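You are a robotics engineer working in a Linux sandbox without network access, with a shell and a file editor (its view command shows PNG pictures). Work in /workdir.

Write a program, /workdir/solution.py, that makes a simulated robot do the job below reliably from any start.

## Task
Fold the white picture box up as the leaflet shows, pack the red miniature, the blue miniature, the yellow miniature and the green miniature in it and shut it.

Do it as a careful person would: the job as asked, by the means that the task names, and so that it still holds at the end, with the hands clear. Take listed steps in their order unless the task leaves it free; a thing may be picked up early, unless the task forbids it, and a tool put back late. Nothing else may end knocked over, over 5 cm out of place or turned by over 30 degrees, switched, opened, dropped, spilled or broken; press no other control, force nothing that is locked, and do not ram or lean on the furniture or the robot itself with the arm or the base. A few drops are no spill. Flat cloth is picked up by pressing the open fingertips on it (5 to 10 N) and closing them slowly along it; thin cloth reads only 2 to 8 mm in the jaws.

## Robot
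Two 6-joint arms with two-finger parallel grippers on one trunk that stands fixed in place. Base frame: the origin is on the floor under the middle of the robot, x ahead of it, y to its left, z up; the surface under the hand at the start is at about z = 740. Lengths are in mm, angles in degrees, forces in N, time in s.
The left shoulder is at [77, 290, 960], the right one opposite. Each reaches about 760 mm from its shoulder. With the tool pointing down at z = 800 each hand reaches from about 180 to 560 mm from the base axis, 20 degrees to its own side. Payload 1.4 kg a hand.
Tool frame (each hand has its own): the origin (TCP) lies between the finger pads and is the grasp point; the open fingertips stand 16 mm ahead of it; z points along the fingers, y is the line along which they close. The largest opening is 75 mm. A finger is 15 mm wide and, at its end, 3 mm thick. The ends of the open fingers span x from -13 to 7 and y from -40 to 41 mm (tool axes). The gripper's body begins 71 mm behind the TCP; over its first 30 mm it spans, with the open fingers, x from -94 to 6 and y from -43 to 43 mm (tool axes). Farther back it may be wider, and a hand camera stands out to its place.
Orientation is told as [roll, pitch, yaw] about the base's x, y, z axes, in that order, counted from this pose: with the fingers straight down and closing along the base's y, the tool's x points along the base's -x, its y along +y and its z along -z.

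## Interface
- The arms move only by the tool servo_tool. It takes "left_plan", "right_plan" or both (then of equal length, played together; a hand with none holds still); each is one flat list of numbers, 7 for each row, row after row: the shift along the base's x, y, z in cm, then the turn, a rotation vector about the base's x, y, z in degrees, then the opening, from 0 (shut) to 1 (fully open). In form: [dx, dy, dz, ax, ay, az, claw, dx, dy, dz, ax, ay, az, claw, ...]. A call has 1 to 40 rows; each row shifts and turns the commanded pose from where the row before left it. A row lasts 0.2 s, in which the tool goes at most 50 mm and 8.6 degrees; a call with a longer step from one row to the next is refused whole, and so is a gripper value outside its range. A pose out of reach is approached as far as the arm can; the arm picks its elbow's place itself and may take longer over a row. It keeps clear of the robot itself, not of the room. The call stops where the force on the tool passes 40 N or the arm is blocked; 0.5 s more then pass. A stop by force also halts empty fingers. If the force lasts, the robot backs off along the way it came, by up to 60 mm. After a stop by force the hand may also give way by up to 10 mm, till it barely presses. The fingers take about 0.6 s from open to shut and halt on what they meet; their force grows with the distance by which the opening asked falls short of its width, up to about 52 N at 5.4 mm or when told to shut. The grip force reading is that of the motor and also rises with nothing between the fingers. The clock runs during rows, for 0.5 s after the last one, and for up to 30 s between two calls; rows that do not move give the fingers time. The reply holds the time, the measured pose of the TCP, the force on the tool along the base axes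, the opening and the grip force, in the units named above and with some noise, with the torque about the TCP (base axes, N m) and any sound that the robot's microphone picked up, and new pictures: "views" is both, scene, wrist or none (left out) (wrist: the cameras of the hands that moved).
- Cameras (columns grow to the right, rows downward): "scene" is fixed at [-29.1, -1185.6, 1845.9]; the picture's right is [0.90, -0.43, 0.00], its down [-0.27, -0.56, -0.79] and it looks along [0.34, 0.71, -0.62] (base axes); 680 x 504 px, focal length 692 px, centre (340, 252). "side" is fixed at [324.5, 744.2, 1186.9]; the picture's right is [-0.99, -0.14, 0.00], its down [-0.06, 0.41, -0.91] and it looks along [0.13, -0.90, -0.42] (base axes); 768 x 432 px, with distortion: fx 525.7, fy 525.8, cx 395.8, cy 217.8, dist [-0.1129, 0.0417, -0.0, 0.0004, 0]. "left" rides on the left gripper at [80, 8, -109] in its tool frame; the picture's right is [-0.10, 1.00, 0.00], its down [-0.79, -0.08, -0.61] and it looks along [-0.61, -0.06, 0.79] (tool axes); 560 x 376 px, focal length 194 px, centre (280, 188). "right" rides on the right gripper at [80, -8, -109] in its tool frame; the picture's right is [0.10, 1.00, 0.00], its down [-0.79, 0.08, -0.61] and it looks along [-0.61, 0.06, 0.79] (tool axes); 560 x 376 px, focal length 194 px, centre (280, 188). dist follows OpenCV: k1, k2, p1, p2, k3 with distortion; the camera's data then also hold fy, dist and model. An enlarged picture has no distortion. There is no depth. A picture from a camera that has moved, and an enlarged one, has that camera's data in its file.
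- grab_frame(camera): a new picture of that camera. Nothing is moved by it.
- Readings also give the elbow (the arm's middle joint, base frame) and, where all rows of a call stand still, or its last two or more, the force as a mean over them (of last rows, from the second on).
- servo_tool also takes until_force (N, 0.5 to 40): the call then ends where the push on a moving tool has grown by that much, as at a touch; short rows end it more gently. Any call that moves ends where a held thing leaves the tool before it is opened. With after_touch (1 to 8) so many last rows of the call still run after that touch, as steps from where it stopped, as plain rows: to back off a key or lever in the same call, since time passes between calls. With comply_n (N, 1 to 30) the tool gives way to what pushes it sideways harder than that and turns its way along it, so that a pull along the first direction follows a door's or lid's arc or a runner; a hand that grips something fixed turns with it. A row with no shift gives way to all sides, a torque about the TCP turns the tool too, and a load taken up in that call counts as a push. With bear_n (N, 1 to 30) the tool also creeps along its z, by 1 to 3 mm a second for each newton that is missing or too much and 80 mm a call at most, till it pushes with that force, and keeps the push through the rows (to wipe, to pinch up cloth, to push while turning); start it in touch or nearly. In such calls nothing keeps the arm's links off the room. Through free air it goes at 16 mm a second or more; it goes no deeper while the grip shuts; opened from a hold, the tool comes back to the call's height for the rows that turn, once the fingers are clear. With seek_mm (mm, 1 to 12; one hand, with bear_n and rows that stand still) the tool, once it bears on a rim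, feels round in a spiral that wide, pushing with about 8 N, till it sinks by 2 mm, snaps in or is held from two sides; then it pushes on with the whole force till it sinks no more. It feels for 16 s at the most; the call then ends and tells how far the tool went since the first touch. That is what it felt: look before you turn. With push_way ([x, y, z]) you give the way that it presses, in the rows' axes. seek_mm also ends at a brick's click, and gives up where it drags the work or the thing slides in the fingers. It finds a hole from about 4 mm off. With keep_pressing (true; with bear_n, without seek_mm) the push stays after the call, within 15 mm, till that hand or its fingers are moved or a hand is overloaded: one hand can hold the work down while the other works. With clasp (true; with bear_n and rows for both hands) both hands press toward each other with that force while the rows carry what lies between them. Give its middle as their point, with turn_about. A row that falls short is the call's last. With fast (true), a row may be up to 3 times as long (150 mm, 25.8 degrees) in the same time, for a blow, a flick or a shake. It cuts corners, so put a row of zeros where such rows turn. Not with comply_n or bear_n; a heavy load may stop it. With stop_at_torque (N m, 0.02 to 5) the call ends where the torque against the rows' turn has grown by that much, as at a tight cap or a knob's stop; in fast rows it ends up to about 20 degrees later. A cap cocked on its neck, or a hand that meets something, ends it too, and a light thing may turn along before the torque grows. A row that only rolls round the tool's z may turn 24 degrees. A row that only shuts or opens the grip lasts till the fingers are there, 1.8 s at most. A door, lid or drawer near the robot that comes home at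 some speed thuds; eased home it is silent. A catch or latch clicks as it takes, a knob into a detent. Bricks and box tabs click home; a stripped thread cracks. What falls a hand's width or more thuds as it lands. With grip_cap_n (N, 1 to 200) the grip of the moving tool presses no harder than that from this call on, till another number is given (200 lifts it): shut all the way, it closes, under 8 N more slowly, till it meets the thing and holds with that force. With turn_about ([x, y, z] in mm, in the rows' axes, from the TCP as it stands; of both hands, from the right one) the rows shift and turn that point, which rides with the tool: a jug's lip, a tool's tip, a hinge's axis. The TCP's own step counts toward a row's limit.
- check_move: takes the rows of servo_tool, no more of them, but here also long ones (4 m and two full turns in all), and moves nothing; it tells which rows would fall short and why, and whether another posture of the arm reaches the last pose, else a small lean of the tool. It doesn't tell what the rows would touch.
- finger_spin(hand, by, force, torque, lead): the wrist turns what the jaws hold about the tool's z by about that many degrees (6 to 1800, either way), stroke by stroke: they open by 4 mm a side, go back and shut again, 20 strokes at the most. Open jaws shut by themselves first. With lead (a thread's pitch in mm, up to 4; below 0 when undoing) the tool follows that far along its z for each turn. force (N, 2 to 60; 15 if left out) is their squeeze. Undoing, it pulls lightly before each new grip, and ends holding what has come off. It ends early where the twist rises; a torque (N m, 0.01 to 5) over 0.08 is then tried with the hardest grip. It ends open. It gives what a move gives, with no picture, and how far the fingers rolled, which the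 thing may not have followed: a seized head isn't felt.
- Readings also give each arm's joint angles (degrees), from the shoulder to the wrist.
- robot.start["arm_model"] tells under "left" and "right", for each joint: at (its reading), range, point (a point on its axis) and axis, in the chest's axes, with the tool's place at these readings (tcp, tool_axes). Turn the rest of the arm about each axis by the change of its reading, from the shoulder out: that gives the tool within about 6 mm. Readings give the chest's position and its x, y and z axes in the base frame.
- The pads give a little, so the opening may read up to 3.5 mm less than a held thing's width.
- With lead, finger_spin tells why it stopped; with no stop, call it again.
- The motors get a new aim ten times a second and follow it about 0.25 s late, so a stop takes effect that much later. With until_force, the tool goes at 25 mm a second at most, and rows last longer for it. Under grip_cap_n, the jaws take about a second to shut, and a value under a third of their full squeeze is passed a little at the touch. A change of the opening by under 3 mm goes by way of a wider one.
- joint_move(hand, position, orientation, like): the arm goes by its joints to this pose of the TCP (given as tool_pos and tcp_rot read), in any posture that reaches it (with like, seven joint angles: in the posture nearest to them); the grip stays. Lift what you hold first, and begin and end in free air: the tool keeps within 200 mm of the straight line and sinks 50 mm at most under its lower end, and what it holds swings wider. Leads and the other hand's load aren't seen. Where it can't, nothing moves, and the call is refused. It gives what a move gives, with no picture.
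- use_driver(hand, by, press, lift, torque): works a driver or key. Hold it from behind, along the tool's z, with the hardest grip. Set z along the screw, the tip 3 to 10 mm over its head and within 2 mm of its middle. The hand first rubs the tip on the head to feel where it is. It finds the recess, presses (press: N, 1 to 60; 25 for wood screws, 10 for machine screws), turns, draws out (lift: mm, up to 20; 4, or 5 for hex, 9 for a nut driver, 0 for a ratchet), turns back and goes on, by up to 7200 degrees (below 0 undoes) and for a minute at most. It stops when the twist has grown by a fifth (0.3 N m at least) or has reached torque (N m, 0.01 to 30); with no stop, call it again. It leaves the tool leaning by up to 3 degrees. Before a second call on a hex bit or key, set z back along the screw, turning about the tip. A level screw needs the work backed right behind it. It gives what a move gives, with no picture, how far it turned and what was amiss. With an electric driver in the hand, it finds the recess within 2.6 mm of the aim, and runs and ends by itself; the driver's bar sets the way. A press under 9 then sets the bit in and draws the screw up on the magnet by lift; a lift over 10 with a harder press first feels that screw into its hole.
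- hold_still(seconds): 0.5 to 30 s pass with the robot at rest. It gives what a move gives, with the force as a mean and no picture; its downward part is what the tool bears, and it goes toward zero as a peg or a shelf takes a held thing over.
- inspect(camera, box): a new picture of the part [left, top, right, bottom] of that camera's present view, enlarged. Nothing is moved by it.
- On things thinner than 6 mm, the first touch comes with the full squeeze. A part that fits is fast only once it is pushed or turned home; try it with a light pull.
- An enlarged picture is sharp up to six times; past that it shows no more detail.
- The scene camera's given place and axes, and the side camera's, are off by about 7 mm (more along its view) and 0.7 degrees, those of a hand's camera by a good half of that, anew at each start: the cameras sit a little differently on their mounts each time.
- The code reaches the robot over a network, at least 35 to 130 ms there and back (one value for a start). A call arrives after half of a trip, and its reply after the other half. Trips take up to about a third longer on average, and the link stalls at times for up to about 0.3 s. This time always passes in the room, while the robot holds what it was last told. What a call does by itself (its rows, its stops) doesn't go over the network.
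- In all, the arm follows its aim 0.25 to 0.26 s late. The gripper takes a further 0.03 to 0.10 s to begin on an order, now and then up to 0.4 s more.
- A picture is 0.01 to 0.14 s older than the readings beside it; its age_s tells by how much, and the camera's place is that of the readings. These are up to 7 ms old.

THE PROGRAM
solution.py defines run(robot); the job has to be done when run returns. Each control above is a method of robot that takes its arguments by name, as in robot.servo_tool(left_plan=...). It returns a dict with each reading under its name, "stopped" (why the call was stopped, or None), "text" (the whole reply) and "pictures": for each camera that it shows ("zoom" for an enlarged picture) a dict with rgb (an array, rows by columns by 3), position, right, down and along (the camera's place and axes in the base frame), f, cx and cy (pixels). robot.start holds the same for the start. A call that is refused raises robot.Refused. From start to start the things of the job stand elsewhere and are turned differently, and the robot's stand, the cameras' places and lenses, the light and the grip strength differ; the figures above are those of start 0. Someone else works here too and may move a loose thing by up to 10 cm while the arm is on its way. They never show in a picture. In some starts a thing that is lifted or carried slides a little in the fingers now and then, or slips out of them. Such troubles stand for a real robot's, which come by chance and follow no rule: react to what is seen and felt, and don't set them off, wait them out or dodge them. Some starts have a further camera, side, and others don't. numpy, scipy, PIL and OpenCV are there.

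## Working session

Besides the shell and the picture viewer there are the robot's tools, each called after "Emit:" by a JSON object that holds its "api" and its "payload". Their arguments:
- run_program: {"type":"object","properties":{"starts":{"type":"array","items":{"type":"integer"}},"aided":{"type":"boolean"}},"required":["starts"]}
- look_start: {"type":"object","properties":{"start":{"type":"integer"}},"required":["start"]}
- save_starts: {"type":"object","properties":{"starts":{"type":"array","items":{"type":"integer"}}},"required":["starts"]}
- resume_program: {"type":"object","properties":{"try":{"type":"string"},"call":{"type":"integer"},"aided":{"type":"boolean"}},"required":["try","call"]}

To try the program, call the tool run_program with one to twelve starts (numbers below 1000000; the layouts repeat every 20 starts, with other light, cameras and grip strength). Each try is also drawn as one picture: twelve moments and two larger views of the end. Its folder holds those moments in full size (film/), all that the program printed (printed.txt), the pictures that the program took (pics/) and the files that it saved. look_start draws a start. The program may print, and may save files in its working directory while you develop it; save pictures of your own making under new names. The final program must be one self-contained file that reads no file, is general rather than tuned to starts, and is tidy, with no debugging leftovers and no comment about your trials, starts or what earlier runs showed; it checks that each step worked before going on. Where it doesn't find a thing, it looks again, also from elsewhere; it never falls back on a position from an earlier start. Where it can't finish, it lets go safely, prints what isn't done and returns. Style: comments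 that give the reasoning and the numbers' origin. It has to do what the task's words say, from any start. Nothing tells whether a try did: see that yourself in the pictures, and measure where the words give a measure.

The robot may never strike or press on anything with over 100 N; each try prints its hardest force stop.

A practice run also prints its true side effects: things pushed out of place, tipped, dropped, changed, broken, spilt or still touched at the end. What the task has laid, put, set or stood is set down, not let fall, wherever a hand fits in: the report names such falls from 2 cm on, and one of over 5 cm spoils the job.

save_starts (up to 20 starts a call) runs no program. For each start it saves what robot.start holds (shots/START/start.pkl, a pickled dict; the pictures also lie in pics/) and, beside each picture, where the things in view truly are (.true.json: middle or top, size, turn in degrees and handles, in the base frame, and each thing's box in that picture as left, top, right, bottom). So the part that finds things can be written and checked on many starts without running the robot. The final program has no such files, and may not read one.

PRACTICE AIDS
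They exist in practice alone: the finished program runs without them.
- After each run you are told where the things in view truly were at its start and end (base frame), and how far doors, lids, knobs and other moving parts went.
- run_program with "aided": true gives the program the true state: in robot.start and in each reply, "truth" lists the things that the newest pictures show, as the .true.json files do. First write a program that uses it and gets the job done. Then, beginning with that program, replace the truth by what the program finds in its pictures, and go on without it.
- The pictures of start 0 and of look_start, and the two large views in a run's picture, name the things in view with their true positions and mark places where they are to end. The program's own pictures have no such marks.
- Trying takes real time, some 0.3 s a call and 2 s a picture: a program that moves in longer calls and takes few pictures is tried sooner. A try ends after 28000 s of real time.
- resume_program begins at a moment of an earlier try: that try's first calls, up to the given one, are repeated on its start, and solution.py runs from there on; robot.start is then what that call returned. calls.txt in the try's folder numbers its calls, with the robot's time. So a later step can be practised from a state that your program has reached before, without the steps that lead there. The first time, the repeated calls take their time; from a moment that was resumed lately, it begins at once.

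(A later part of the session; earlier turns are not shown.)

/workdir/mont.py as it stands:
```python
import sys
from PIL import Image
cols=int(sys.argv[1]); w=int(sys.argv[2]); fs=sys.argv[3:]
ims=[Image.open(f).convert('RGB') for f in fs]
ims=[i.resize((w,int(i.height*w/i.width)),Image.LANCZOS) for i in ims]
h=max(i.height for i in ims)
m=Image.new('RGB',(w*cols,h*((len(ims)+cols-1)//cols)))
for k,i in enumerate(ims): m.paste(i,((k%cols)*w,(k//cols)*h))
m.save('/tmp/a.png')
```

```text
truly, at the start (base frame, mm): white picture box middle [324.0, 77.0, 741.0], turned 173.0 degrees; red miniature middle [538.0, 143.0, 754.0], turned -87.0 degrees; white picture box inside top [324.0, 76.0, 743.0], turned 173.0 degrees; blue miniature middle [538.0, 61.0, 754.0], turned -92.0 degrees; yellow miniature middle [538.0, -21.0, 754.0], turned -89.0 degrees; green miniature middle [538.0, -103.0, 754.0], turned -93.0 degrees; white picture box front wall middle [338.0, 193.0, 741.0], turned to -0.0 degrees (shut 90.0, open 0.0); white picture box wall top middle [341.0, 215.0, 741.0], turned to 0.0 degrees (shut 90.0, open 0.0); white picture box inner wall middle [344.0, 238.0, 741.0], turned to 0.0 degrees (shut 90.0, open 0.0); white picture box left front ear middle [448.0, 181.0, 741.0], turned to 0.0 degrees (shut 90.0, open 0.0); white picture box right front ear middle [228.0, 207.0, 741.0], turned to 0.0 degrees (shut 90.0, open 0.0); white picture box lid middle [298.0, -148.0, 741.0], turned to 0.0 degrees (shut 90.0, open 0.0); white picture box left side middle [435.0, 64.0, 741.0], turned to 0.0 degrees (shut 90.0, open 0.0); white picture box right side middle [214.0, 90.0, 741.0], turned to 0.0 degrees (shut 90.0, open 0.0); white picture box back wall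 middle [311.0, -38.0, 741.0], turned to -0.0 degrees (shut 90.0, open 0.0); white picture box left lid wing middle [398.0, -163.0, 741.0], turned to 0.0 degrees (shut 90.0, open 0.0)
truly, at the end (base frame, mm): white picture box middle [369.0, 7.0, 741.0], turned -180.0 degrees; red miniature middle [405.0, -28.0, 751.0], turned -87.0 degrees; white picture box inside top [369.0, 5.0, 743.0], turned -180.0 degrees; blue miniature middle [329.0, -32.0, 751.0], turned -88.0 degrees; yellow miniature middle [408.0, 35.0, 751.0], turned -88.0 degrees; green miniature middle [333.0, 34.0, 751.0], turned -89.0 degrees; white picture box wall top middle [369.0, 100.0, 781.0], turned to 89.0 degrees (shut 90.0, open 0.0); white picture box inner wall middle [369.0, 97.0, 761.0], turned to 89.9 degrees (shut 90.0, open 0.0); white picture box front wall middle [369.0, 104.0, 761.0], turned to 89.2 degrees (shut 90.0, open 0.0); white picture box lid flap middle [369.0, 92.0, 759.0], turned to 84.8 degrees (shut 90.0, open 0.0); white picture box lid middle [369.0, 0.0, 777.0], turned to 94.7 degrees (shut 90.0, open 0.0); white picture box back wall middle [370.0, -91.0, 761.0], turned to 87.3 degrees (shut 90.0, open 0.0); white picture box right front ear middle [302.0, 100.0, 761.0], turned to 89.5 degrees (shut 90.0, open 0.0); white picture box left front ear middle [436.0, 100.0, 761.0], turned to 89.5 degrees (shut 90.0, open 0.0); white picture box right back ear middle [300.0, -86.0, 761.0], turned to 90.3 degrees (shut 90.0, open 0.0); white picture box left back ear middle [439.0, -86.0, 761.0], turned to 89.3 degrees (shut 90.0, open 0.0)
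truly, parts that move: white picture box front wall turns from 90 (shut) to 0 (open) degrees: -0 at the start, -0.2 to 90.8 on the way, 89.2 at the end; white picture box wall top turns from 90 (shut) to 0 (open) degrees: 0 at the start, -0.5 to 97.9 on the way, 89 at the end; white picture box inner wall turns from 90 (shut) to 0 (open) degrees: 0 at the start, 0 to 109.8 on the way, 89.9 at the end; white picture box left front ear turns from 90 (shut) to 0 (open) degrees: 0 at the start, -10.3 to 147.3 on the way, 89.5 at the end; white picture box right front ear turns from 90 (shut) to 0 (open) degrees: 0 at the start, -6.8 to 150.2 on the way, 89.5 at the end; white picture box lid turns from 90 (shut) to 0 (open) degrees: 0 at the start, -0.9 to 94.7 on the way, 94.7 at the end; white picture box left side turns from 90 (shut) to 0 (open) degrees: 0 at the start, 0 to 139.2 on the way, 89.4 at the end; white picture box right side turns from 90 (shut) to 0 (open) degrees: 0 at the start, 0 to 139 on the way, 89.4 at the end
The box is folded, packed and shut.

start 169: the program ran to its end; ended at 952 s after 447 calls; force stops 0; side effects: none; picture: runs/083_start169/film.png
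truly, at the start (base frame, mm): white picture box middle [303.0, 6.0, 741.0], turned 178.0 degrees; red miniature middle [537.0, 141.0, 754.0], turned -91.0 degrees; white picture box inside top [303.0, 4.0, 743.0], turned 178.0 degrees; blue miniature middle [532.0, 59.0, 754.0], turned -96.0 degrees; yellow miniature middle [526.0, -22.0, 754.0], turned -93.0 degrees; green miniature middle [521.0, -104.0, 754.0], turned -97.0 degrees; white picture box left lid wing middle [398.0, -227.0, 741.0], turned to 0.0 degrees (shut 90.0, open 0.0); white picture box lid middle [296.0, -221.0, 741.0], turned to 0.0 degrees (shut 90.0, open 0.0); white picture box left back ear middle [410.0, -113.0, 741.0], turned to 0.0 degrees (shut 90.0, open 0.0); white picture box back wall middle [299.0, -110.0, 741.0], turned to -0.0 degrees (shut 90.0, open 0.0); white picture box lid flap middle [293.0, -328.0, 741.0], turned to 0.0 degrees (shut 90.0, open 0.0); white picture box right lid wing middle [194.0, -221.0, 741.0], turned to 0.0 degrees (shut 90.0, open 0.0); white picture box right back ear middle [188.0, -106.0, 741.0], turned to 0.0 degrees (shut 90.0, open 0.0); white picture box inner wall middle [308.0, 167.0, 741.0], turned to 0.0 degrees (shut 90.0, open 0.0); white picture box wall top middle [307.0, 145.0, 741.0], turned to 0.0 degrees (shut 90.0, open 0.0); white picture box left side middle [414.0, 2.0, 741.0], turned to 0.0 degrees (shut 90.0, open 0.0)
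truly, at the end (base frame, mm): white picture box middle [367.0, 6.0, 741.0], turned 179.0 degrees; red miniature middle [404.0, -28.0, 751.0], turned -92.0 degrees; white picture box inside top [367.0, 5.0, 743.0], turned 179.0 degrees; blue miniature middle [328.0, -27.0, 751.0], turned -92.0 degrees; yellow miniature middle [405.0, 37.0, 751.0], turned -89.0 degrees; green miniature middle [328.0, 36.0, 751.0], turned -91.0 degrees; white picture box wall top middle [368.0, 100.0, 781.0], turned to 89.1 degrees (shut 90.0, open 0.0); white picture box inner wall middle [368.0, 96.0, 761.0], turned to 89.8 degrees (shut 90.0, open 0.0); white picture box front wall middle [368.0, 103.0, 761.0], turned to 89.2 degrees (shut 90.0, open 0.0); white picture box lid flap middle [368.0, 92.0, 759.0], turned to 84.8 degrees (shut 90.0, open 0.0); white picture box back wall middle [366.0, -91.0, 761.0], turned to 87.3 degrees (shut 90.0, open 0.0); white picture box lid middle [367.0, 0.0, 777.0], turned to 94.7 degrees (shut 90.0, open 0.0); white picture box left front ear middle [436.0, 99.0, 761.0], turned to 89.5 degrees (shut 90.0, open 0.0); white picture box right front ear middle [301.0, 101.0, 761.0], turned to 89.5 degrees (shut 90.0, open 0.0); white picture box left back ear middle [435.0, -88.0, 761.0], turned to 89.9 degrees (shut 90.0, open 0.0); white picture box left lid wing middle [455.0, 0.0, 762.0], turned to 87.2 degrees (shut 90.0, open 0.0)
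truly, parts that move: white picture box left lid wing turns from 90 (shut) to 0 (open) degrees: 0 at the start, -0.7 to 148.5 on the way, 87.2 at the end; white picture box lid turns from 90 (shut) to 0 (open) degrees: 0 at the start, -2 to 94.9 on the way, 94.7 at the end; white picture box left back ear turns from 90 (shut) to 0 (open) degrees: 0 at the start, -22.4 to 148.4 on the way, 89.9 at the end; white picture box back wall turns from 90 (shut) to 0 (open) degrees: -0 at the start, -0.1 to 90.6 on the way, 87.3 at the end; white picture box lid flap turns from 90 (shut) to 0 (open) degrees: 0 at the start, -14.8 to 110.9 on the way, 84.8 at the end; white picture box right lid wing turns from 90 (shut) to 0 (open) degrees: 0 at the start, 0 to 148.5 on the way, 87.2 at the end; white picture box right back ear turns from 90 (shut) to 0 (open) degrees: 0 at the start, -4 to 151 on the way, 90 at the end; white picture box inner wall turns from 90 (shut) to 0 (open) degrees: 0 at the start, 0 to 101.4 on the way, 89.8 at the end
The box is folded, packed and shut.

start 170: the program ran to its end; ended at 960 s after 463 calls; force stops 0; side effects: none; picture: runs/083_start170/film.png
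truly, at the start (base frame, mm): white picture box middle [325.0, 48.0, 741.0], turned -176.0 degrees; red miniature middle [558.0, -174.0, 754.0], turned 102.0 degrees; white picture box inside top [325.0, 46.0, 743.0], turned -176.0 degrees; blue miniature middle [546.0, -93.0, 754.0], turned 97.0 degrees; yellow miniature middle [534.0, -12.0, 754.0], turned 100.0 degrees; green miniature middle [522.0, 69.0, 754.0], turned 96.0 degrees; white picture box lid middle [342.0, -179.0, 741.0], turned to 0.0 degrees (shut 90.0, open 0.0); white picture box front wall middle [316.0, 164.0, 741.0], turned to -0.0 degrees (shut 90.0, open 0.0); white picture box wall top middle [314.0, 186.0, 741.0], turned to 0.0 degrees (shut 90.0, open 0.0); white picture box lid flap middle [351.0, -285.0, 741.0], turned to 0.0 degrees (shut 90.0, open 0.0); white picture box inner wall middle [312.0, 209.0, 741.0], turned to 0.0 degrees (shut 90.0, open 0.0); white picture box left lid wing middle [444.0, -174.0, 741.0], turned to 0.0 degrees (shut 90.0, open 0.0); white picture box right lid wing middle [241.0, -189.0, 741.0], turned to 0.0 degrees (shut 90.0, open 0.0); white picture box right front ear middle [205.0, 156.0, 741.0], turned to 0.0 degrees (shut 90.0, open 0.0); white picture box right side middle [214.0, 39.0, 741.0], turned to 0.0 degrees (shut 90.0, open 0.0); white picture box back wall middle [334.0, -68.0, 741.0], turned to -0.0 degrees (shut 90.0, open 0.0)
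truly, at the end (base frame, mm): white picture box middle [370.0, 0.0, 741.0], turned -179.0 degrees; red miniature middle [410.0, -29.0, 751.0], turned 91.0 degrees; white picture box inside top [371.0, -1.0, 743.0], turned -179.0 degrees; blue miniature middle [332.0, -31.0, 751.0], turned 91.0 degrees; yellow miniature middle [407.0, 36.0, 751.0], turned 92.0 degrees; green miniature middle [331.0, 38.0, 751.0], turned 90.0 degrees; white picture box wall top middle [369.0, 94.0, 781.0], turned to 86.9 degrees (shut 90.0, open 0.0); white picture box inner wall middle [369.0, 90.0, 762.0], turned to 92.0 degrees (shut 90.0, open 0.0); white picture box front wall middle [369.0, 97.0, 761.0], turned to 89.2 degrees (shut 90.0, open 0.0); white picture box lid flap middle [369.0, 86.0, 759.0], turned to 84.5 degrees (shut 90.0, open 0.0); white picture box back wall middle [372.0, -97.0, 761.0], turned to 87.1 degrees (shut 90.0, open 0.0); white picture box right front ear middle [302.0, 93.0, 761.0], turned to 89.5 degrees (shut 90.0, open 0.0); white picture box lid middle [371.0, -7.0, 777.0], turned to 95.0 degrees (shut 90.0, open 0.0); white picture box left front ear middle [437.0, 95.0, 761.0], turned to 89.5 degrees (shut 90.0, open 0.0); white picture box right back ear middle [302.0, -94.0, 761.0], turned to 89.7 degrees (shut 90.0, open 0.0); white picture box left back ear middle [441.0, -92.0, 761.0], turned to 89.7 degrees (shut 90.0, open 0.0)
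truly, parts that move: white picture box lid turns from 90 (shut) to 0 (open) degrees: 0 at the start, -2.4 to 95 on the way, 95 at the end; white picture box front wall turns from 90 (shut) to 0 (open) degrees: -0 at the start, -0.3 to 90.8 on the way, 89.2 at the end; white picture box wall top turns from 90 (shut) to 0 (open) degrees: 0 at the start, -0.3 to 97.2 on the way, 86.9 at the end; white picture box lid flap turns from 90 (shut) to 0 (open) degrees: 0 at the start, -14.8 to 111.2 on the way, 84.5 at the end; white picture box inner wall turns from 90 (shut) to 0 (open) degrees: 0 at the start, 0 to 110 on the way, 92 at the end; white picture box left lid wing turns from 90 (shut) to 0 (open) degrees: 0 at the start, 0 to 149 on the way, 88.5 at the end; white picture box right lid wing turns from 90 (shut) to 0 (open) degrees: 0 at the start, 0 to 148.7 on the way, 88.3 at the end; white picture box right front ear turns from 90 (shut) to 0 (open) degrees: 0 at the start, -1.9 to 152.4 on the way, 89.5 at the end
The box is folded, packed and shut.

start 171: the program ran to its end; ended at 862 s after 406 calls; force stops 1, the hardest at 40 N; side effects: none; picture: runs/083_start171/film.png
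truly, at the start (base frame, mm): white picture box middle [357.0, 63.0, 741.0], turned -174.0 degrees; red miniature middle [579.0, 160.0, 754.0], turned -89.0 degrees; white picture box inside top [357.0, 61.0, 743.0], turned -174.0 degrees; blue miniature middle [576.0, 78.0, 754.0], turned -94.0 degrees; yellow miniature middle [574.0, -4.0, 754.0], turned -91.0 degrees; green miniature middle [571.0, -86.0, 754.0], turned -95.0 degrees; white picture box front wall middle [344.0, 179.0, 741.0], turned to -0.0 degrees (shut 90.0, open 0.0); white picture box wall top middle [342.0, 201.0, 741.0], turned to 0.0 degrees (shut 90.0, open 0.0); white picture box inner wall middle [339.0, 224.0, 741.0], turned to 0.0 degrees (shut 90.0, open 0.0); white picture box right back ear middle [260.0, -64.0, 741.0], turned to 0.0 degrees (shut 90.0, open 0.0); white picture box back wall middle [370.0, -53.0, 741.0], turned to -0.0 degrees (shut 90.0, open 0.0); white picture box right lid wing middle [281.0, -177.0, 741.0], turned to 0.0 degrees (shut 90.0, open 0.0); white picture box lid middle [382.0, -163.0, 741.0], turned to 0.0 degrees (shut 90.0, open 0.0); white picture box left front ear middle [454.0, 192.0, 741.0], turned to 0.0 degrees (shut 90.0, open 0.0); white picture box right front ear middle [234.0, 167.0, 741.0], turned to 0.0 degrees (shut 90.0, open 0.0); white picture box left side middle [468.0, 75.0, 741.0], turned to 0.0 degrees (shut 90.0, open 0.0)
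truly, at the end (base frame, mm): white picture box middle [389.0, 26.0, 741.0], turned 177.0 degrees; red miniature middle [425.0, -8.0, 751.0], turned -93.0 degrees; white picture box inside top [388.0, 25.0, 743.0], turned 177.0 degrees; blue miniature middle [348.0, -7.0, 751.0], turned -93.0 degrees; yellow miniature middle [429.0, 59.0, 751.0], turned -96.0 degrees; green miniature middle [347.0, 56.0, 751.0], turned -90.0 degrees; white picture box wall top middle [393.0, 120.0, 781.0], turned to 86.3 degrees (shut 90.0, open 0.0); white picture box inner wall middle [393.0, 116.0, 762.0], turned to 92.7 degrees (shut 90.0, open 0.0); white picture box front wall middle [393.0, 123.0, 761.0], turned to 89.2 degrees (shut 90.0, open 0.0); white picture box lid flap middle [392.0, 111.0, 759.0], turned to 84.3 degrees (shut 90.0, open 0.0); white picture box lid middle [388.0, 19.0, 777.0], turned to 95.1 degrees (shut 90.0, open 0.0); white picture box right front ear middle [325.0, 123.0, 761.0], turned to 89.5 degrees (shut 90.0, open 0.0); white picture box back wall middle [384.0, -71.0, 761.0], turned to 86.9 degrees (shut 90.0, open 0.0); white picture box left front ear middle [460.0, 117.0, 761.0], turned to 89.5 degrees (shut 90.0, open 0.0); white picture box right back ear middle [315.0, -64.0, 761.0], turned to 89.5 degrees (shut 90.0, open 0.0); white picture box left back ear middle [454.0, -70.0, 761.0], turned to 89.5 degrees (shut 90.0, open 0.0)
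truly, parts that move: white picture box front wall turns from 90 (shut) to 0 (open) degrees: -0 at the start, -1.2 to 90.8 on the way, 89.2 at the end; white picture box wall top turns from 90 (shut) to 0 (open) degrees: 0 at the start, -0.1 to 97.9 on the way, 86.3 at the end; white picture box inner wall turns from 90 (shut) to 0 (open) degrees: 0 at the start, 0 to 110 on the way, 92.7 at the end; white picture box right back ear turns from 90 (shut) to 0 (open) degrees: 0 at the start, -4.2 to 157.3 on the way, 89.5 at the end; white picture box back wall turns from 90 (shut) to 0 (open) degrees: -0 at the start, -0.3 to 90.6 on the way, 86.9 at the end; white picture box right lid wing turns from 90 (shut) to 0 (open) degrees: 0 at the start, 0 to 149.9 on the way, 88 at the end; white picture box lid turns from 90 (shut) to 0 (open) degrees: 0 at the start, -2 to 95.1 on the way, 95.1 at the end; white picture box left front ear turns from 90 (shut) to 0 (open) degrees: 0 at the start, -9.7 to 147.7 on the way, 89.5 at the end
The box is folded, packed and shut.
```

```bash
cd /workdir; D=runs/083_start160; ls $D $D/film; ls $D/pics | grep -v json | tr '\n' ' '; head -5 $D/calls.txt | cut -c1-200; cat $D/printed.txt
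```

```text
runs/083_start160:
calls.txt
film
film.png
pics
printed.txt
solution.py

runs/083_start160/film:
00_0s.png
01_41s.png
02_64s.png
03_105s.png
04_151s.png
05_200s.png
06_286s.png
07_367s.png
08_515s.png
09_729s.png
10_809s.png
11_905s.png
000_left.png 000_right.png 000_scene.png 000_side.png 002_left.png 003_right.png 006_left.png 007_right.png 009_left.png 010_right.png 014_left.png 015_right.png 019_left.png 020_right.png 029_left.png 030_right.png 034_left.png 035_right.png 064_left.png 067_left.png 068_right.png 103_left.png 107_left.png 129_left.png 132_left.png 146_left.png 149_left.png 156_left.png 160_right.png 163_left.png 170_left.png 174_left.png 192_left.png 195_left.png 209_left.png 212_right.png 216_left.png 224_left.png 226_left.png 234_left.png 238_left.png 242_right.png 250_right.png 252_right.png 260_right.png 264_left.png 272_left.png 273_right.png 278_right.png 323_left.png 328_left.png 332_left.png 333_right.png 335_right.png 336_left.png 347_right.png 348_left.png 350_left.png 351_right.png 353_right.png 360_right.png 361_left.png 363_right.png 371_right.png 372_left.png 374_left.png 375_right.png 377_right.png 384_right.png 385_left.png 387_left.png 388_right.png 392_left.png 393_right.png 396_right.png 401_right.png 408_right.png 413_right.png 419_left.png 424_left.png 431_left.png 436_left.png 442_left.png 443_right.png 446_left.png 449_left.png 450_right.png 455_left.png 456_right.png 467_left.png 468_right.png 469_scene.png 1 3.0 s servo_tool
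2 3.0 s grab_frame
3 3.1 s grab_frame
4 5.9 s servo_tool
5 5.9 s grab_frame
The box is folded, packed and shut.
```

View /workdir/runs/083_start160/film.png

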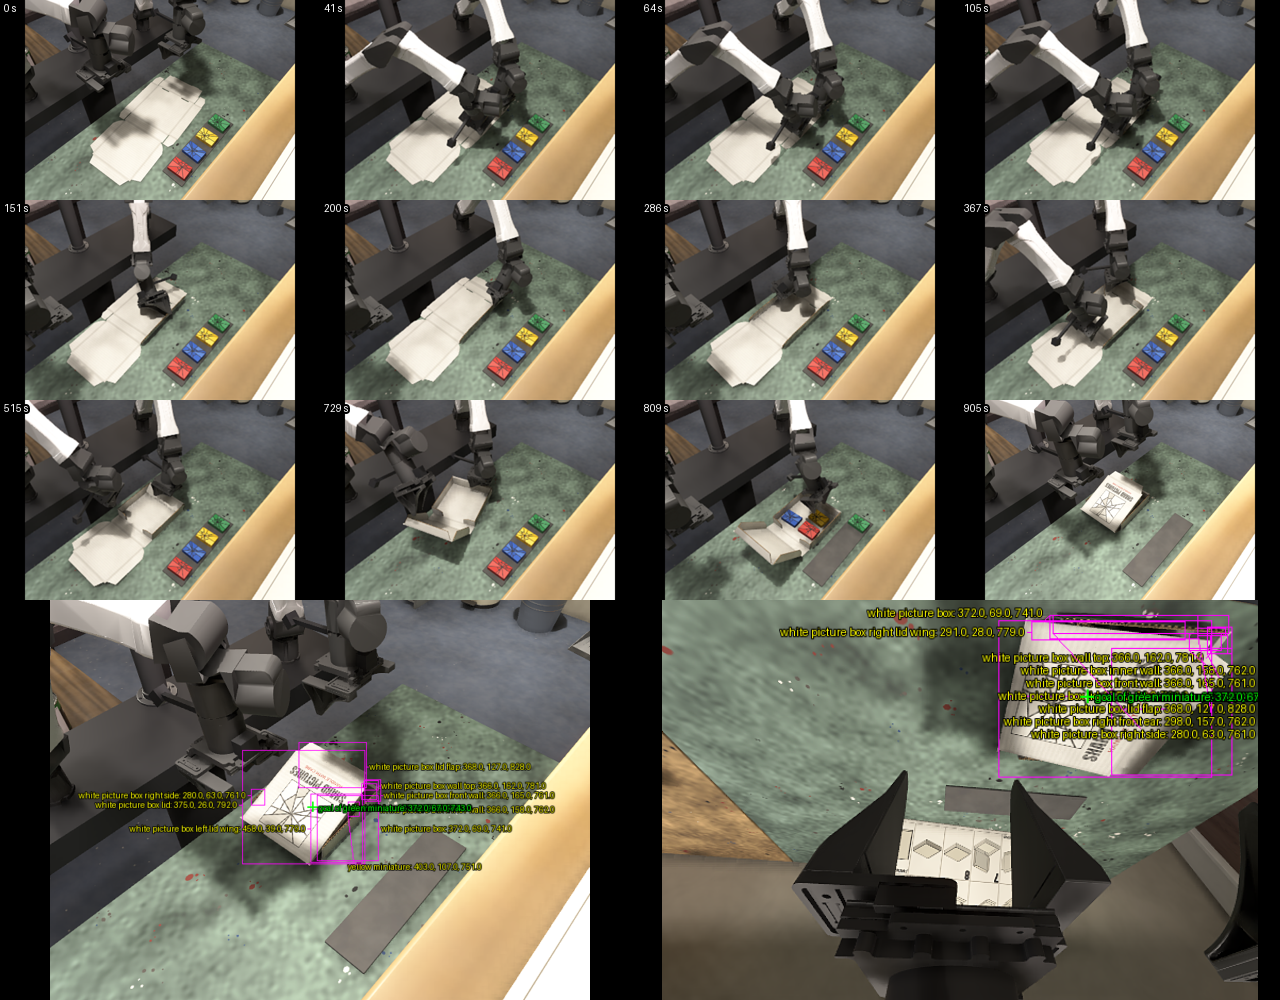

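```bash
cd /workdir && P=runs/083_start160/pics; python3 mont.py 3 520 $P/384_right.png $P/385_left.png $P/388_right.png $P/442_left.png $P/443_right.png $P/450_right.png $P/455_left.png $P/456_right.png $P/467_left.png; tail -32 runs/083_start160/calls.txt | cut -c1-100 | tr '\n' ';'
```

```text
387 822.7 s servo_tool;388 824.9 s servo_tool;389 827.5 s servo_tool;390 830.0 s servo_tool;391 832.2 s servo_tool;392 832.2 s grab_frame;393 832.3 s grab_frame;394 835.2 s servo_tool;395 837.4 s servo_tool;396 837.4 s grab_frame;397 840.9 s servo_tool;398 845.6 s servo_tool;399 845.7 s grab_frame;400 845.7 s grab_frame;401 848.3 s servo_tool;402 851.7 s servo_tool;403 854.5 s servo_tool;404 854.5 s grab_frame;405 854.6 s grab_frame;406 857.0 s servo_tool;407 865.6 s servo_tool;408 866.3 s servo_tool;409 869.7 s servo_tool;410 871.5 s servo_tool;411 875.1 s servo_tool;412 878.2 s servo_tool;413 881.8 s servo_tool;414 884.1 s servo_tool;415 886.4 s servo_tool;416 886.4 s grab_frame;417 886.5 s grab_frame;418 905.2 s grab_frame;
```

View /tmp/a.png

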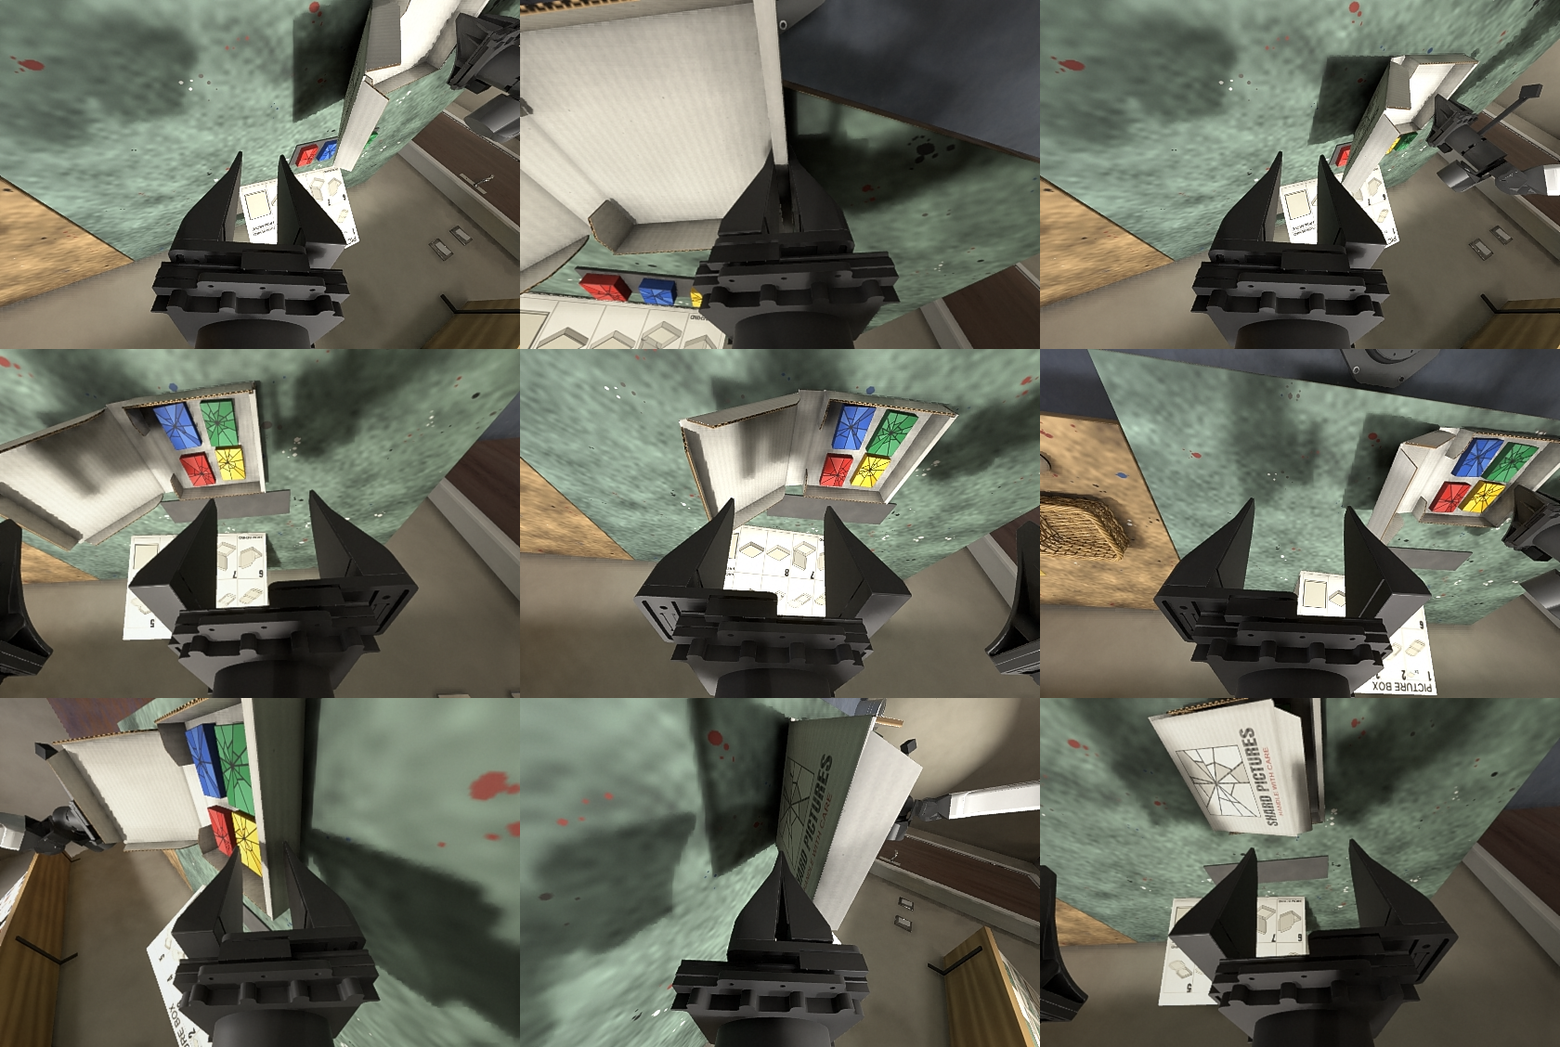

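```bash
cd /workdir && for s in 160 161 162 163 164 165 166 167; do echo -n "$s: "; tail -$([ $s = 164 ] && echo 46 || echo 17) runs/083_start$s/calls.txt | awk '{printf "%s%.1f ", ($4=="grab_frame"?"g":""), (NR>1?$2-t:0); t=$2} END{print "#"$1}'; done; P=runs/083_start164/pics; ls $P | grep -v json | tail -16 | tr '\n' ' '; grep -h -A4 "== shut" runs/08[01]_start*/log.txt | grep -E "back=" | sed 's/  */ /g' | head -0; for d in runs/081_start*; do awk '/== shut/{on=1} on&&/ e \(/' $d/log.txt | head -2 | sed 's/  */ /g; s/o0.0 g4[0-9]//' | tr '\n' '|'; echo; done
```

```text
160: 0.0 2.8 g0.0 g0.1 2.4 8.6 0.7 3.4 1.8 3.6 3.1 3.6 2.3 2.3 g0.0 g0.1 g18.7 #418
161: g0.0 4.2 3.9 g0.0 g0.1 2.4 8.6 0.8 3.3 1.8 3.6 3.2 2.5 1.8 2.2 g0.1 g0.0 #441
162: 0.0 3.9 2.7 g0.1 g0.0 2.4 8.6 0.8 3.3 1.8 3.6 3.1 2.6 1.8 2.1 g0.1 g0.0 #418
163: 0.0 3.5 2.8 g0.1 g0.1 2.4 8.7 0.8 3.4 1.7 3.6 3.2 2.6 2.1 2.2 g0.1 g0.1 #458
164: g0.0 g0.1 2.7 1.8 g0.1 3.5 3.6 g0.0 g0.1 2.7 3.4 2.8 g0.0 g0.1 2.4 8.6 0.8 3.4 1.7 3.6 1.6 2.4 2.8 2.4 g0.1 g0.1 g18.6 4.0 1.0 g0.0 g0.1 4.1 4.0 g0.1 g0.1 2.4 7.1 3.4 1.8 3.6 3.1 2.6 1.8 2.2 g0.0 g0.1 #425
165: 0.0 3.4 3.0 g0.0 g0.1 2.4 8.6 0.8 3.3 1.8 3.6 3.1 2.6 1.9 2.2 g0.0 g0.1 #394
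166: 0.0 3.4 2.8 g0.1 g0.1 2.4 8.7 0.7 3.4 1.8 3.5 3.2 2.6 1.8 2.2 g0.0 g0.1 #409
167: 0.0 3.4 2.8 g0.1 g0.2 2.4 8.6 0.8 3.4 1.9 3.6 3.2 2.7 1.9 2.2 g0.1 g0.1 #447
427_left.png 428_right.png 431_left.png 434_left.png 435_right.png 440_left.png 441_right.png 452_left.png 453_right.png 454_scene.png 457_left.png 458_right.png 461_left.png 462_right.png 472_left.png 473_right.png  back=91 lid=74 flap=65 wing+=87 wing-=87  e (-2 3 -1) F (-5 -3 2)| back=86 lid=91 flap=94  e (-1 -4 -8) F (1 -2 8)|
 back=91 lid=74 flap=66 wing+=88 wing-=87  e (-1 1 -1) F (-2 -1 2)| back=86 lid=92 flap=96  e (0 -8 -10) F (1 1 8)|
 back=91 lid=74 flap=65 wing+=87 wing-=88 o0.0 g36 e (-1 -1 -3) F (-7 -4 2)| back=87 lid=92 flap=94 o0.0 g36 e (1 -9 -10) F (2 -2 11)|
 back=91 lid=74 flap=65 wing+=87 wing-=87  e (-1 -1 -3) F (-4 -3 3)| back=86 lid=91 flap=98  e (1 -7 -8) F (2 -2 12)|

 back=91 lid=74 flap=62 wing+=87 wing-=87 o0.0 g39 e (-1 1 -1) F (-5 -4 3)| back=86 lid=91 flap=96 o0.0 g38 e (0 -6 -8) F (1 -2 10)|
 back=91 lid=74 flap=66 wing+=87 wing-=86 o0.0 g36 e (-1 1 -2) F (-4 -1 3)| back=86 lid=91 flap=97 o0.0 g37 e (0 -7 -9) F (3 -0 9)|
 back=91 lid=74 flap=64 wing+=88 wing-=88  e (0 1 -1) F (-4 -4 3)| back=86 lid=91 flap=97  e (2 -6 -7) F (1 -1 11)|
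 back=29? lid=74 flap=66 wing+=87 wing-=88  e (1 3 -2) F (-5 -5 2)| back=86 lid=91 flap=96  e (1 -5 -9) F (-2 -2 10)|
 back=91 lid=74 flap=66 wing+=88 wing-=87 o0.0 g39 e (-1 2 -1) F (-5 -4 3)| back=86 lid=91 flap=96 o0.0 g39 e (-0 -5 -8) F (3 -1 8)|
 back=91 lid=75 flap=66 wing+=87 wing-=88 o0.0 g39 e (-1 2 -2) F (-6 -3 2)| back=86 lid=92 flap=96 o0.0 g39 e (1 -7 -9) F (2 0 10)|
 back=91 lid=74 flap=65 wing+=89 wing-=88 o0.0 g39 e (1 1 -2) F (-4 -4 2)| back=86 lid=92 flap=96 o0.0 g39 e (2 -8 -9) F (5 1 8)|
```

```bash
cd /workdir && P=runs/083_start164/pics; python3 mont.py 3 520 $P/427_left.png $P/428_right.png $P/440_left.png $P/452_left.png $P/453_right.png $P/457_left.png $P/461_left.png $P/472_left.png $P/473_right.png
```

```text
(no output)
```

View /tmp/a.png

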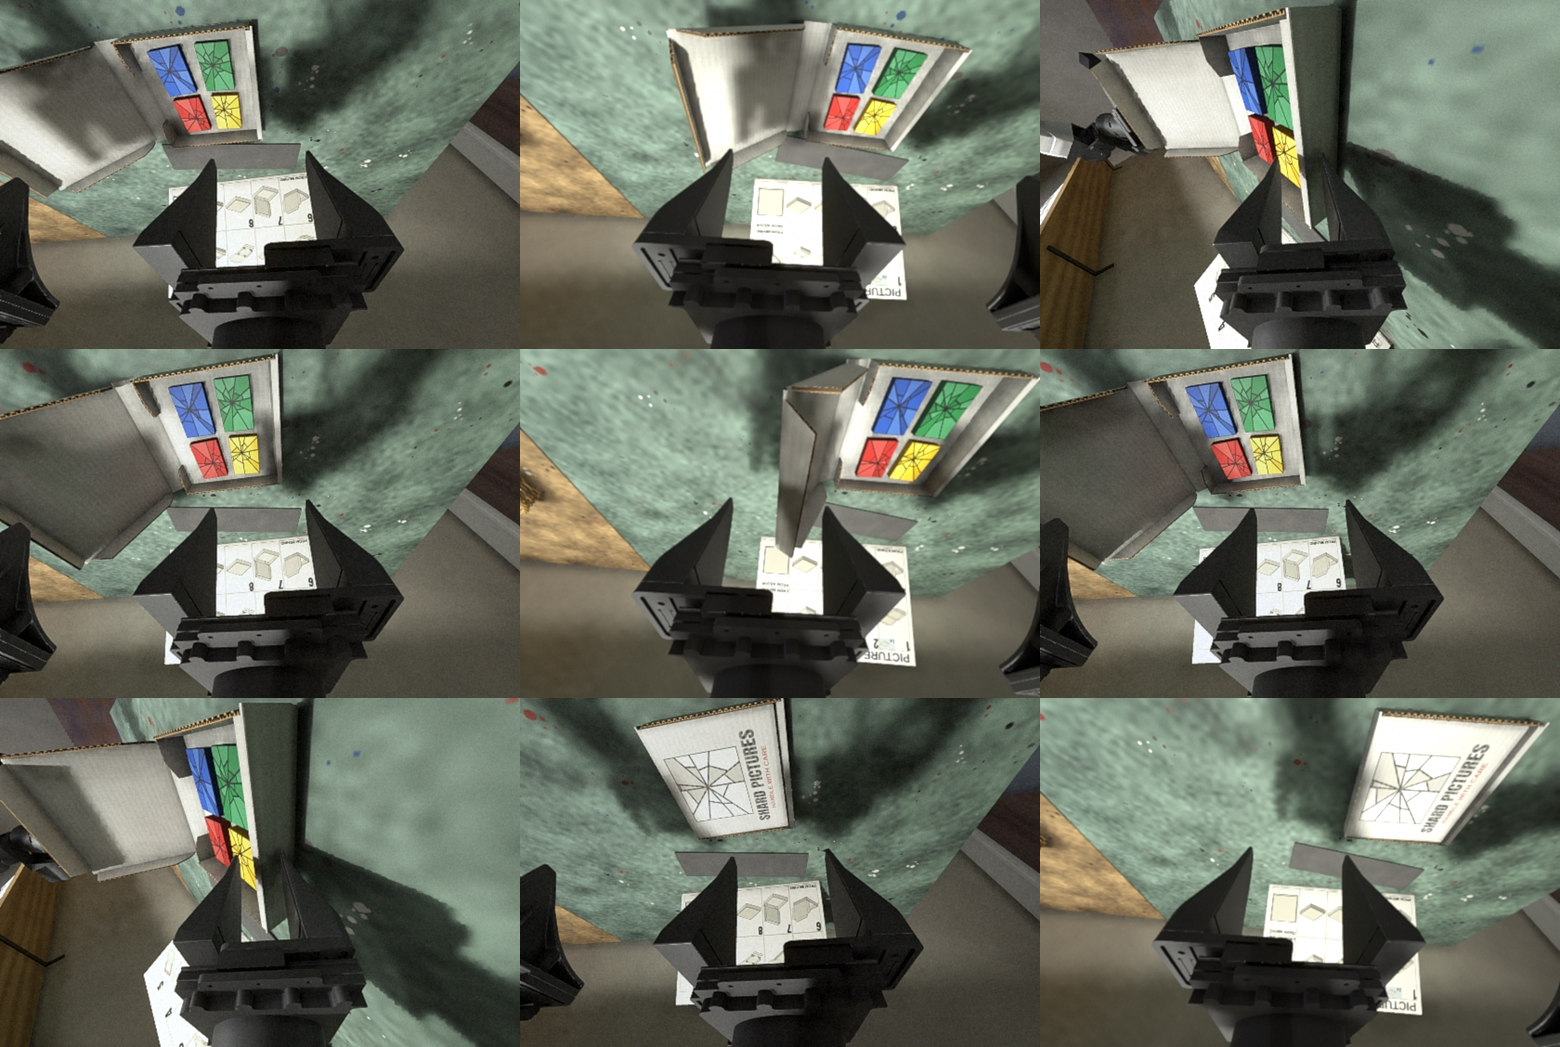

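```bash
cd /workdir && for d in runs/081_start*; do echo -n "$(grep -m1 '^==' $d/log.txt | awk '{print $4}')-$(grep '== end' $d/log.txt | awk '{print $4}') "; done; echo; sed -n '/def raise_lid/,/----- The miniatures/p' src/job.py; sed -n '/^class Rig/,/^class Route/p' src/arm.py; grep -n -A32 "^class Blank" src/box.py | head -60; grep -h -E "heel.=" runs/081_start*/log.txt | grep -o -E "heel[+-]=[0-9]+" | sort | uniq -c | awk '{printf "%s:%s ",$2,$1}'
```

```text
12:43:43-13:07:57 12:43:02-13:09:06 12:42:28-13:06:18 12:42:26-13:09:47 12:42:24-13:06:41 12:42:26-13:10:37 12:43:06-13:06:15 12:43:40-13:05:56 12:43:06-13:08:03 12:43:04-13:07:44 12:43:40-13:07:56 12:43:43-13:07:23 
    def raise_lid(self):
        """Creases both hinges, so that the lid rests at some 60 degrees: there its wings and flap are in reach."""
        arm, start = self.right, self.opened()

        def pose(bent):
            return self.lid_pose(bent, np.interp(bent, (30, 70), (-332, -295)), np.interp(bent, (55, 120), (55, 35)))
        if self.lid_stands():
            return
        self.hold_at(360, 20, 0)
        under = max(1.5, start - 8)
        back = self.heading() @ vec(0, -45, 0)
        self.travel(arm, pose(under)[0] + back + UP * 20, pose(under)[1], claw=0)
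        self.sight(arm, self.left)
        place = pose(under)[0]
        arm.settle().to(place + back, step=8)
        if start < 10:                         # the left hand tips the box, which lifts the lid's end off the table
            self.left.to(*self.front_grip(16, 9), step=3).go()
        arm.to(place, step=8).go()
        self.left.to(*self.front_grip(), step=3).to(push=-UP * 14).go()
        for bent in np.arange(55, under + 3, -5)[::-1]:
            arm.to(*pose(bent), step=20)
        # The fingers run down the lid to just above its hinge and stand the back wall up from there.
        for y, z, force in ((-155, 47, 0), (-139, 53, 3), (-116, 58, 5), (-96, 59, 5)):
            arm.to(self.place(0, y, z), push=self.heading() @ vec(0, force, force / 5), step=8 if force else 20)
        self.rig.hold(10)
        self.note('back lid top', arm, 'scene')  #DEV
        for bent in range(90, 126, 5):
            arm.to(*pose(bent), step=20)
        self.rig.hold(3)
        for bent in range(115, 40, -10):
            arm.to(*pose(bent), step=20)
        self.rig.go()
        self.eye.expect(8, back=44, lid=17)
        self.look_at_lid()
        if not self.lid_stands():
            raise Trouble('the lid does not stay up')

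    # ----- Leaflet 7: the wings and the flap in

    def edge_grip(self, name, point, out, lean, **angles):
        """The jaws on a point of a panel, pointing from the lid's end toward its hinge, turned inward by `lean`."""
        R, t = self.frame(name, **angles)
        z, x = vec(-out * sin(lean), cos(lean), 0), vec(-out * cos(lean), -sin(lean), 0)
        return t + R @ vec(*point, CARD / 2), R @ np.c_[x, np.cross(z, x), z]

    def grip_edge(self, pose, hover):
        self.travel(self.right, *pose(hover), claw=50)
        self.sight(self.right)
        self.right.settle().to(*pose(0), step=10).wait(1, claw=0).go()
        if self.right.opening() < 1:
            self.doubt_lid()
            raise Trouble('the edge of the lid is not in the fingers')

    def fold_wing(self, name):
        """Twists a wing by its upper end. It has to rest over 81 degrees to pass inside the side as the lid shuts."""
        arm, side = self.right, 1 if name.endswith('+') else -1

        def pose(angle, off=0):
            return self.edge_grip(name, (side * (110 + off * sin(10)), -285 - off * cos(10)), side, 10, **{name: angle})
        start = self.angle(name)
        if start > 81:
            return
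        self.raise_lid()
        self.hold_at(345, 65, -20)
        self.grip_edge(lambda off: pose(start, off), 50)
        for angle in np.arange(start + 10, 150, 7):
            arm.to(*pose(angle))
        arm.to(*pose(152)).go()
        self.rig.hold(15)
        self.note('back lid flap ' + name, arm)  #DEV
        folded = arm.opening() > 1
        for angle in range(145, 84, -10):
            arm.to(*pose(angle))
        arm.wait(1, claw=22).to(*pose(85, 55), step=15).go()
        self.eye.expect(2 if folded else 12, **{name: 86 if folded else 45})
        self.look_at_lid()
        self.check(name, 81)

    def fold_near_wing(self):
        self.fold_wing('wing-')

    def fold_far_wing(self):
        self.fold_wing('wing+')

    def fold_flap(self):
        """Twists the flap to rest at some 65 degrees. The lid is let down meanwhile, or the wrist would run out."""
        arm, start = self.right, self.angle('flap')

        def pose(angle, lowered=0, off=0):
            return self.edge_grip('flap', (-off * sin(35), -329 - off * cos(35)), 1, -35, flap=angle,
                                  back=self.angle('back') - lowered)
        if start > 52:
            return
        self.hold_at(335, 20, 20)
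        self.grip_edge(lambda off: pose(start, 0, off), 55)
        low = max(0, self.opened() - 36)
        for angle in np.arange(112, start + 4, -8)[::-1]:
            arm.to(*pose(angle, min(low, (angle - start) / 2)))
        self.rig.hold(10)
        self.note('back lid flap', arm)  #DEV
        folded = arm.opening() > 1
        for angle in range(104, 63, -8):
            arm.to(*pose(angle, low * np.interp(angle, (64, 104), (0.5, 1))))
        arm.wait(1, claw=30).to(*pose(64, low / 2, 60), step=15).go()
        self.eye.expect(3 if folded else 12, flap=65 if folded else 30, back=self.angle('back') - low / 2)
        self.look_at_lid()
        self.check('flap', 52)

    # ----- The miniatures
class Rig:
    """Plays the queued rows of both arms together and keeps the newest readings."""

    def __init__(self, robot):
        self.robot, self.reply, self.clicks = robot, robot.start, 0
        self.left, self.right = Arm(self, 'left'), Arm(self, 'right')

    def go(self):
        """Returns whether all rows ran. After a stop the rest is dropped, so that nothing is forced."""
        arms = [arm for arm in (self.left, self.right) if arm.rows]
        count = max([len(arm.rows) for arm in arms], default=0)
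        for arm in arms:
            arm.wait(count - len(arm.rows))
        while any(arm.rows for arm in arms):
            plans = {arm: arm.plan() for arm in arms}
            try:
                self.reply = self.robot.servo_tool(**{arm.name + '_plan': plans[arm][1] for arm in arms})
            except self.robot.Refused as refusal:
                for arm in arms:
                    arm.q, arm.push, arm.rows = arm.joints(), np.zeros(3), []
                raise Trouble('a move was refused: %s' % refusal)
            text = self.reply['text']
            self.clicks += text.count('click')
            if self.reply['stopped']:
                for arm in arms:
                    arm.resync()
                return False
            short = re.search(r'out of reach.*?row (\d+)', text)      # a row that falls short is the call's last
            for arm in arms:
                arm.played(plans[arm][0][:int(short[1]) + 1 if short else None], text)
        return True

    def hold(self, seconds):
        self.go()
        self.reply = self.robot.hold_still(seconds=seconds)
    def planned(self, arm, q, aim): pass  #DEV


# What a free move keeps to: its distance from the card, the other arm and the table, the least x of a low hand (the
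# robot's trunk) and, negated, the greatest x.
MARGINS = vec(25, 50, 40, 170, -640)
SWEEP = vec(6, 6, 5, 3.5, 3, 1.8)          # about how far a degree of each joint moves the hand


class Route:
47:class Blank:
48-    """A tree of stiff panels on hinges, with sample points along every line that can show in a picture."""
49-
50-    def __init__(self):
51-        panels = blank_panels()
52-        self.names = [p[0] for p in panels]
53-        self.parent = [self.names.index(p[1]) if p[1] else -1 for p in panels]
54-        self.pivot = np.array([[*p[2], CARD / 2] for p in panels])
55-        self.axis = np.array([[p[3][1], -p[3][0], 0] for p in panels], float)
56-        outlines = [np.array(p[4], float) for p in panels]
57-        self.outline = [o if cv2.contourArea(o.astype(np.float32), True) > 0 else o[::-1] for o in outlines]
58-        self.moves = np.eye(len(panels), dtype=bool)        # [panel, hinge]: whether the hinge moves the panel
59-        for i, parent in enumerate(self.parent):
60-            if parent >= 0:
61-                self.moves[i] |= self.moves[parent]
62-        self.moves[:, 0] = False
63-        cuts, creases = list(self.cuts()), list(self.creases())
64-        self.cut, self.hinge = len(cuts), [crease[3] for crease in creases]
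65-        self.owner, self.spot, self.along = (np.array([sample[k] for sample in cuts + creases]) for k in range(3))
66-        self.dots = [self.grid(i) for i in range(len(panels))]
67-
68-    def cuts(self):
69-        """Panel, place and direction, every 4 mm along the cut edges and round the two slots for the tabs."""
70-        slots = [(0, vec((x - 18, 87.7), (x - 18, 92.3), (x + 18, 92.3), (x + 18, 87.7))) for x in (-50, 50)]
71-        for i, o in [*enumerate(self.outline), *slots]:
72-            for a, b in zip(o, np.roll(o, -1, 0)):
73-                n = max(1, round(np.linalg.norm(b - a) / 4))
74-                way = (b - a) / np.linalg.norm(b - a)
75-                for s in (np.arange(n) + 0.5) / n:
76-                    beyond = a + (b - a) * s + vec(way[1], -way[0]) * 1.2
77-                    if not any(self.covers(k, beyond[None])[0] for k in range(len(self.names)) if k != i):
78-                        yield i, a + (b - a) * s, [*way, 0]
79-
heel+=88:6 heel+=89:3 heel+=90:2 heel+=91:1 heel-=90:4 heel-=91:3 heel-=92:5 
```

Emit:
{"api": "save_starts", "payload": {"starts": [160,164]}}

```text
shots/160: start.pkl, pics/000_scene.true.json, pics/000_right.true.json, pics/000_left.true.json, pics/000_side.true.json
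shots/164: start.pkl, pics/000_scene.true.json, pics/000_right.true.json, pics/000_left.true.json, pics/000_side.true.json
```

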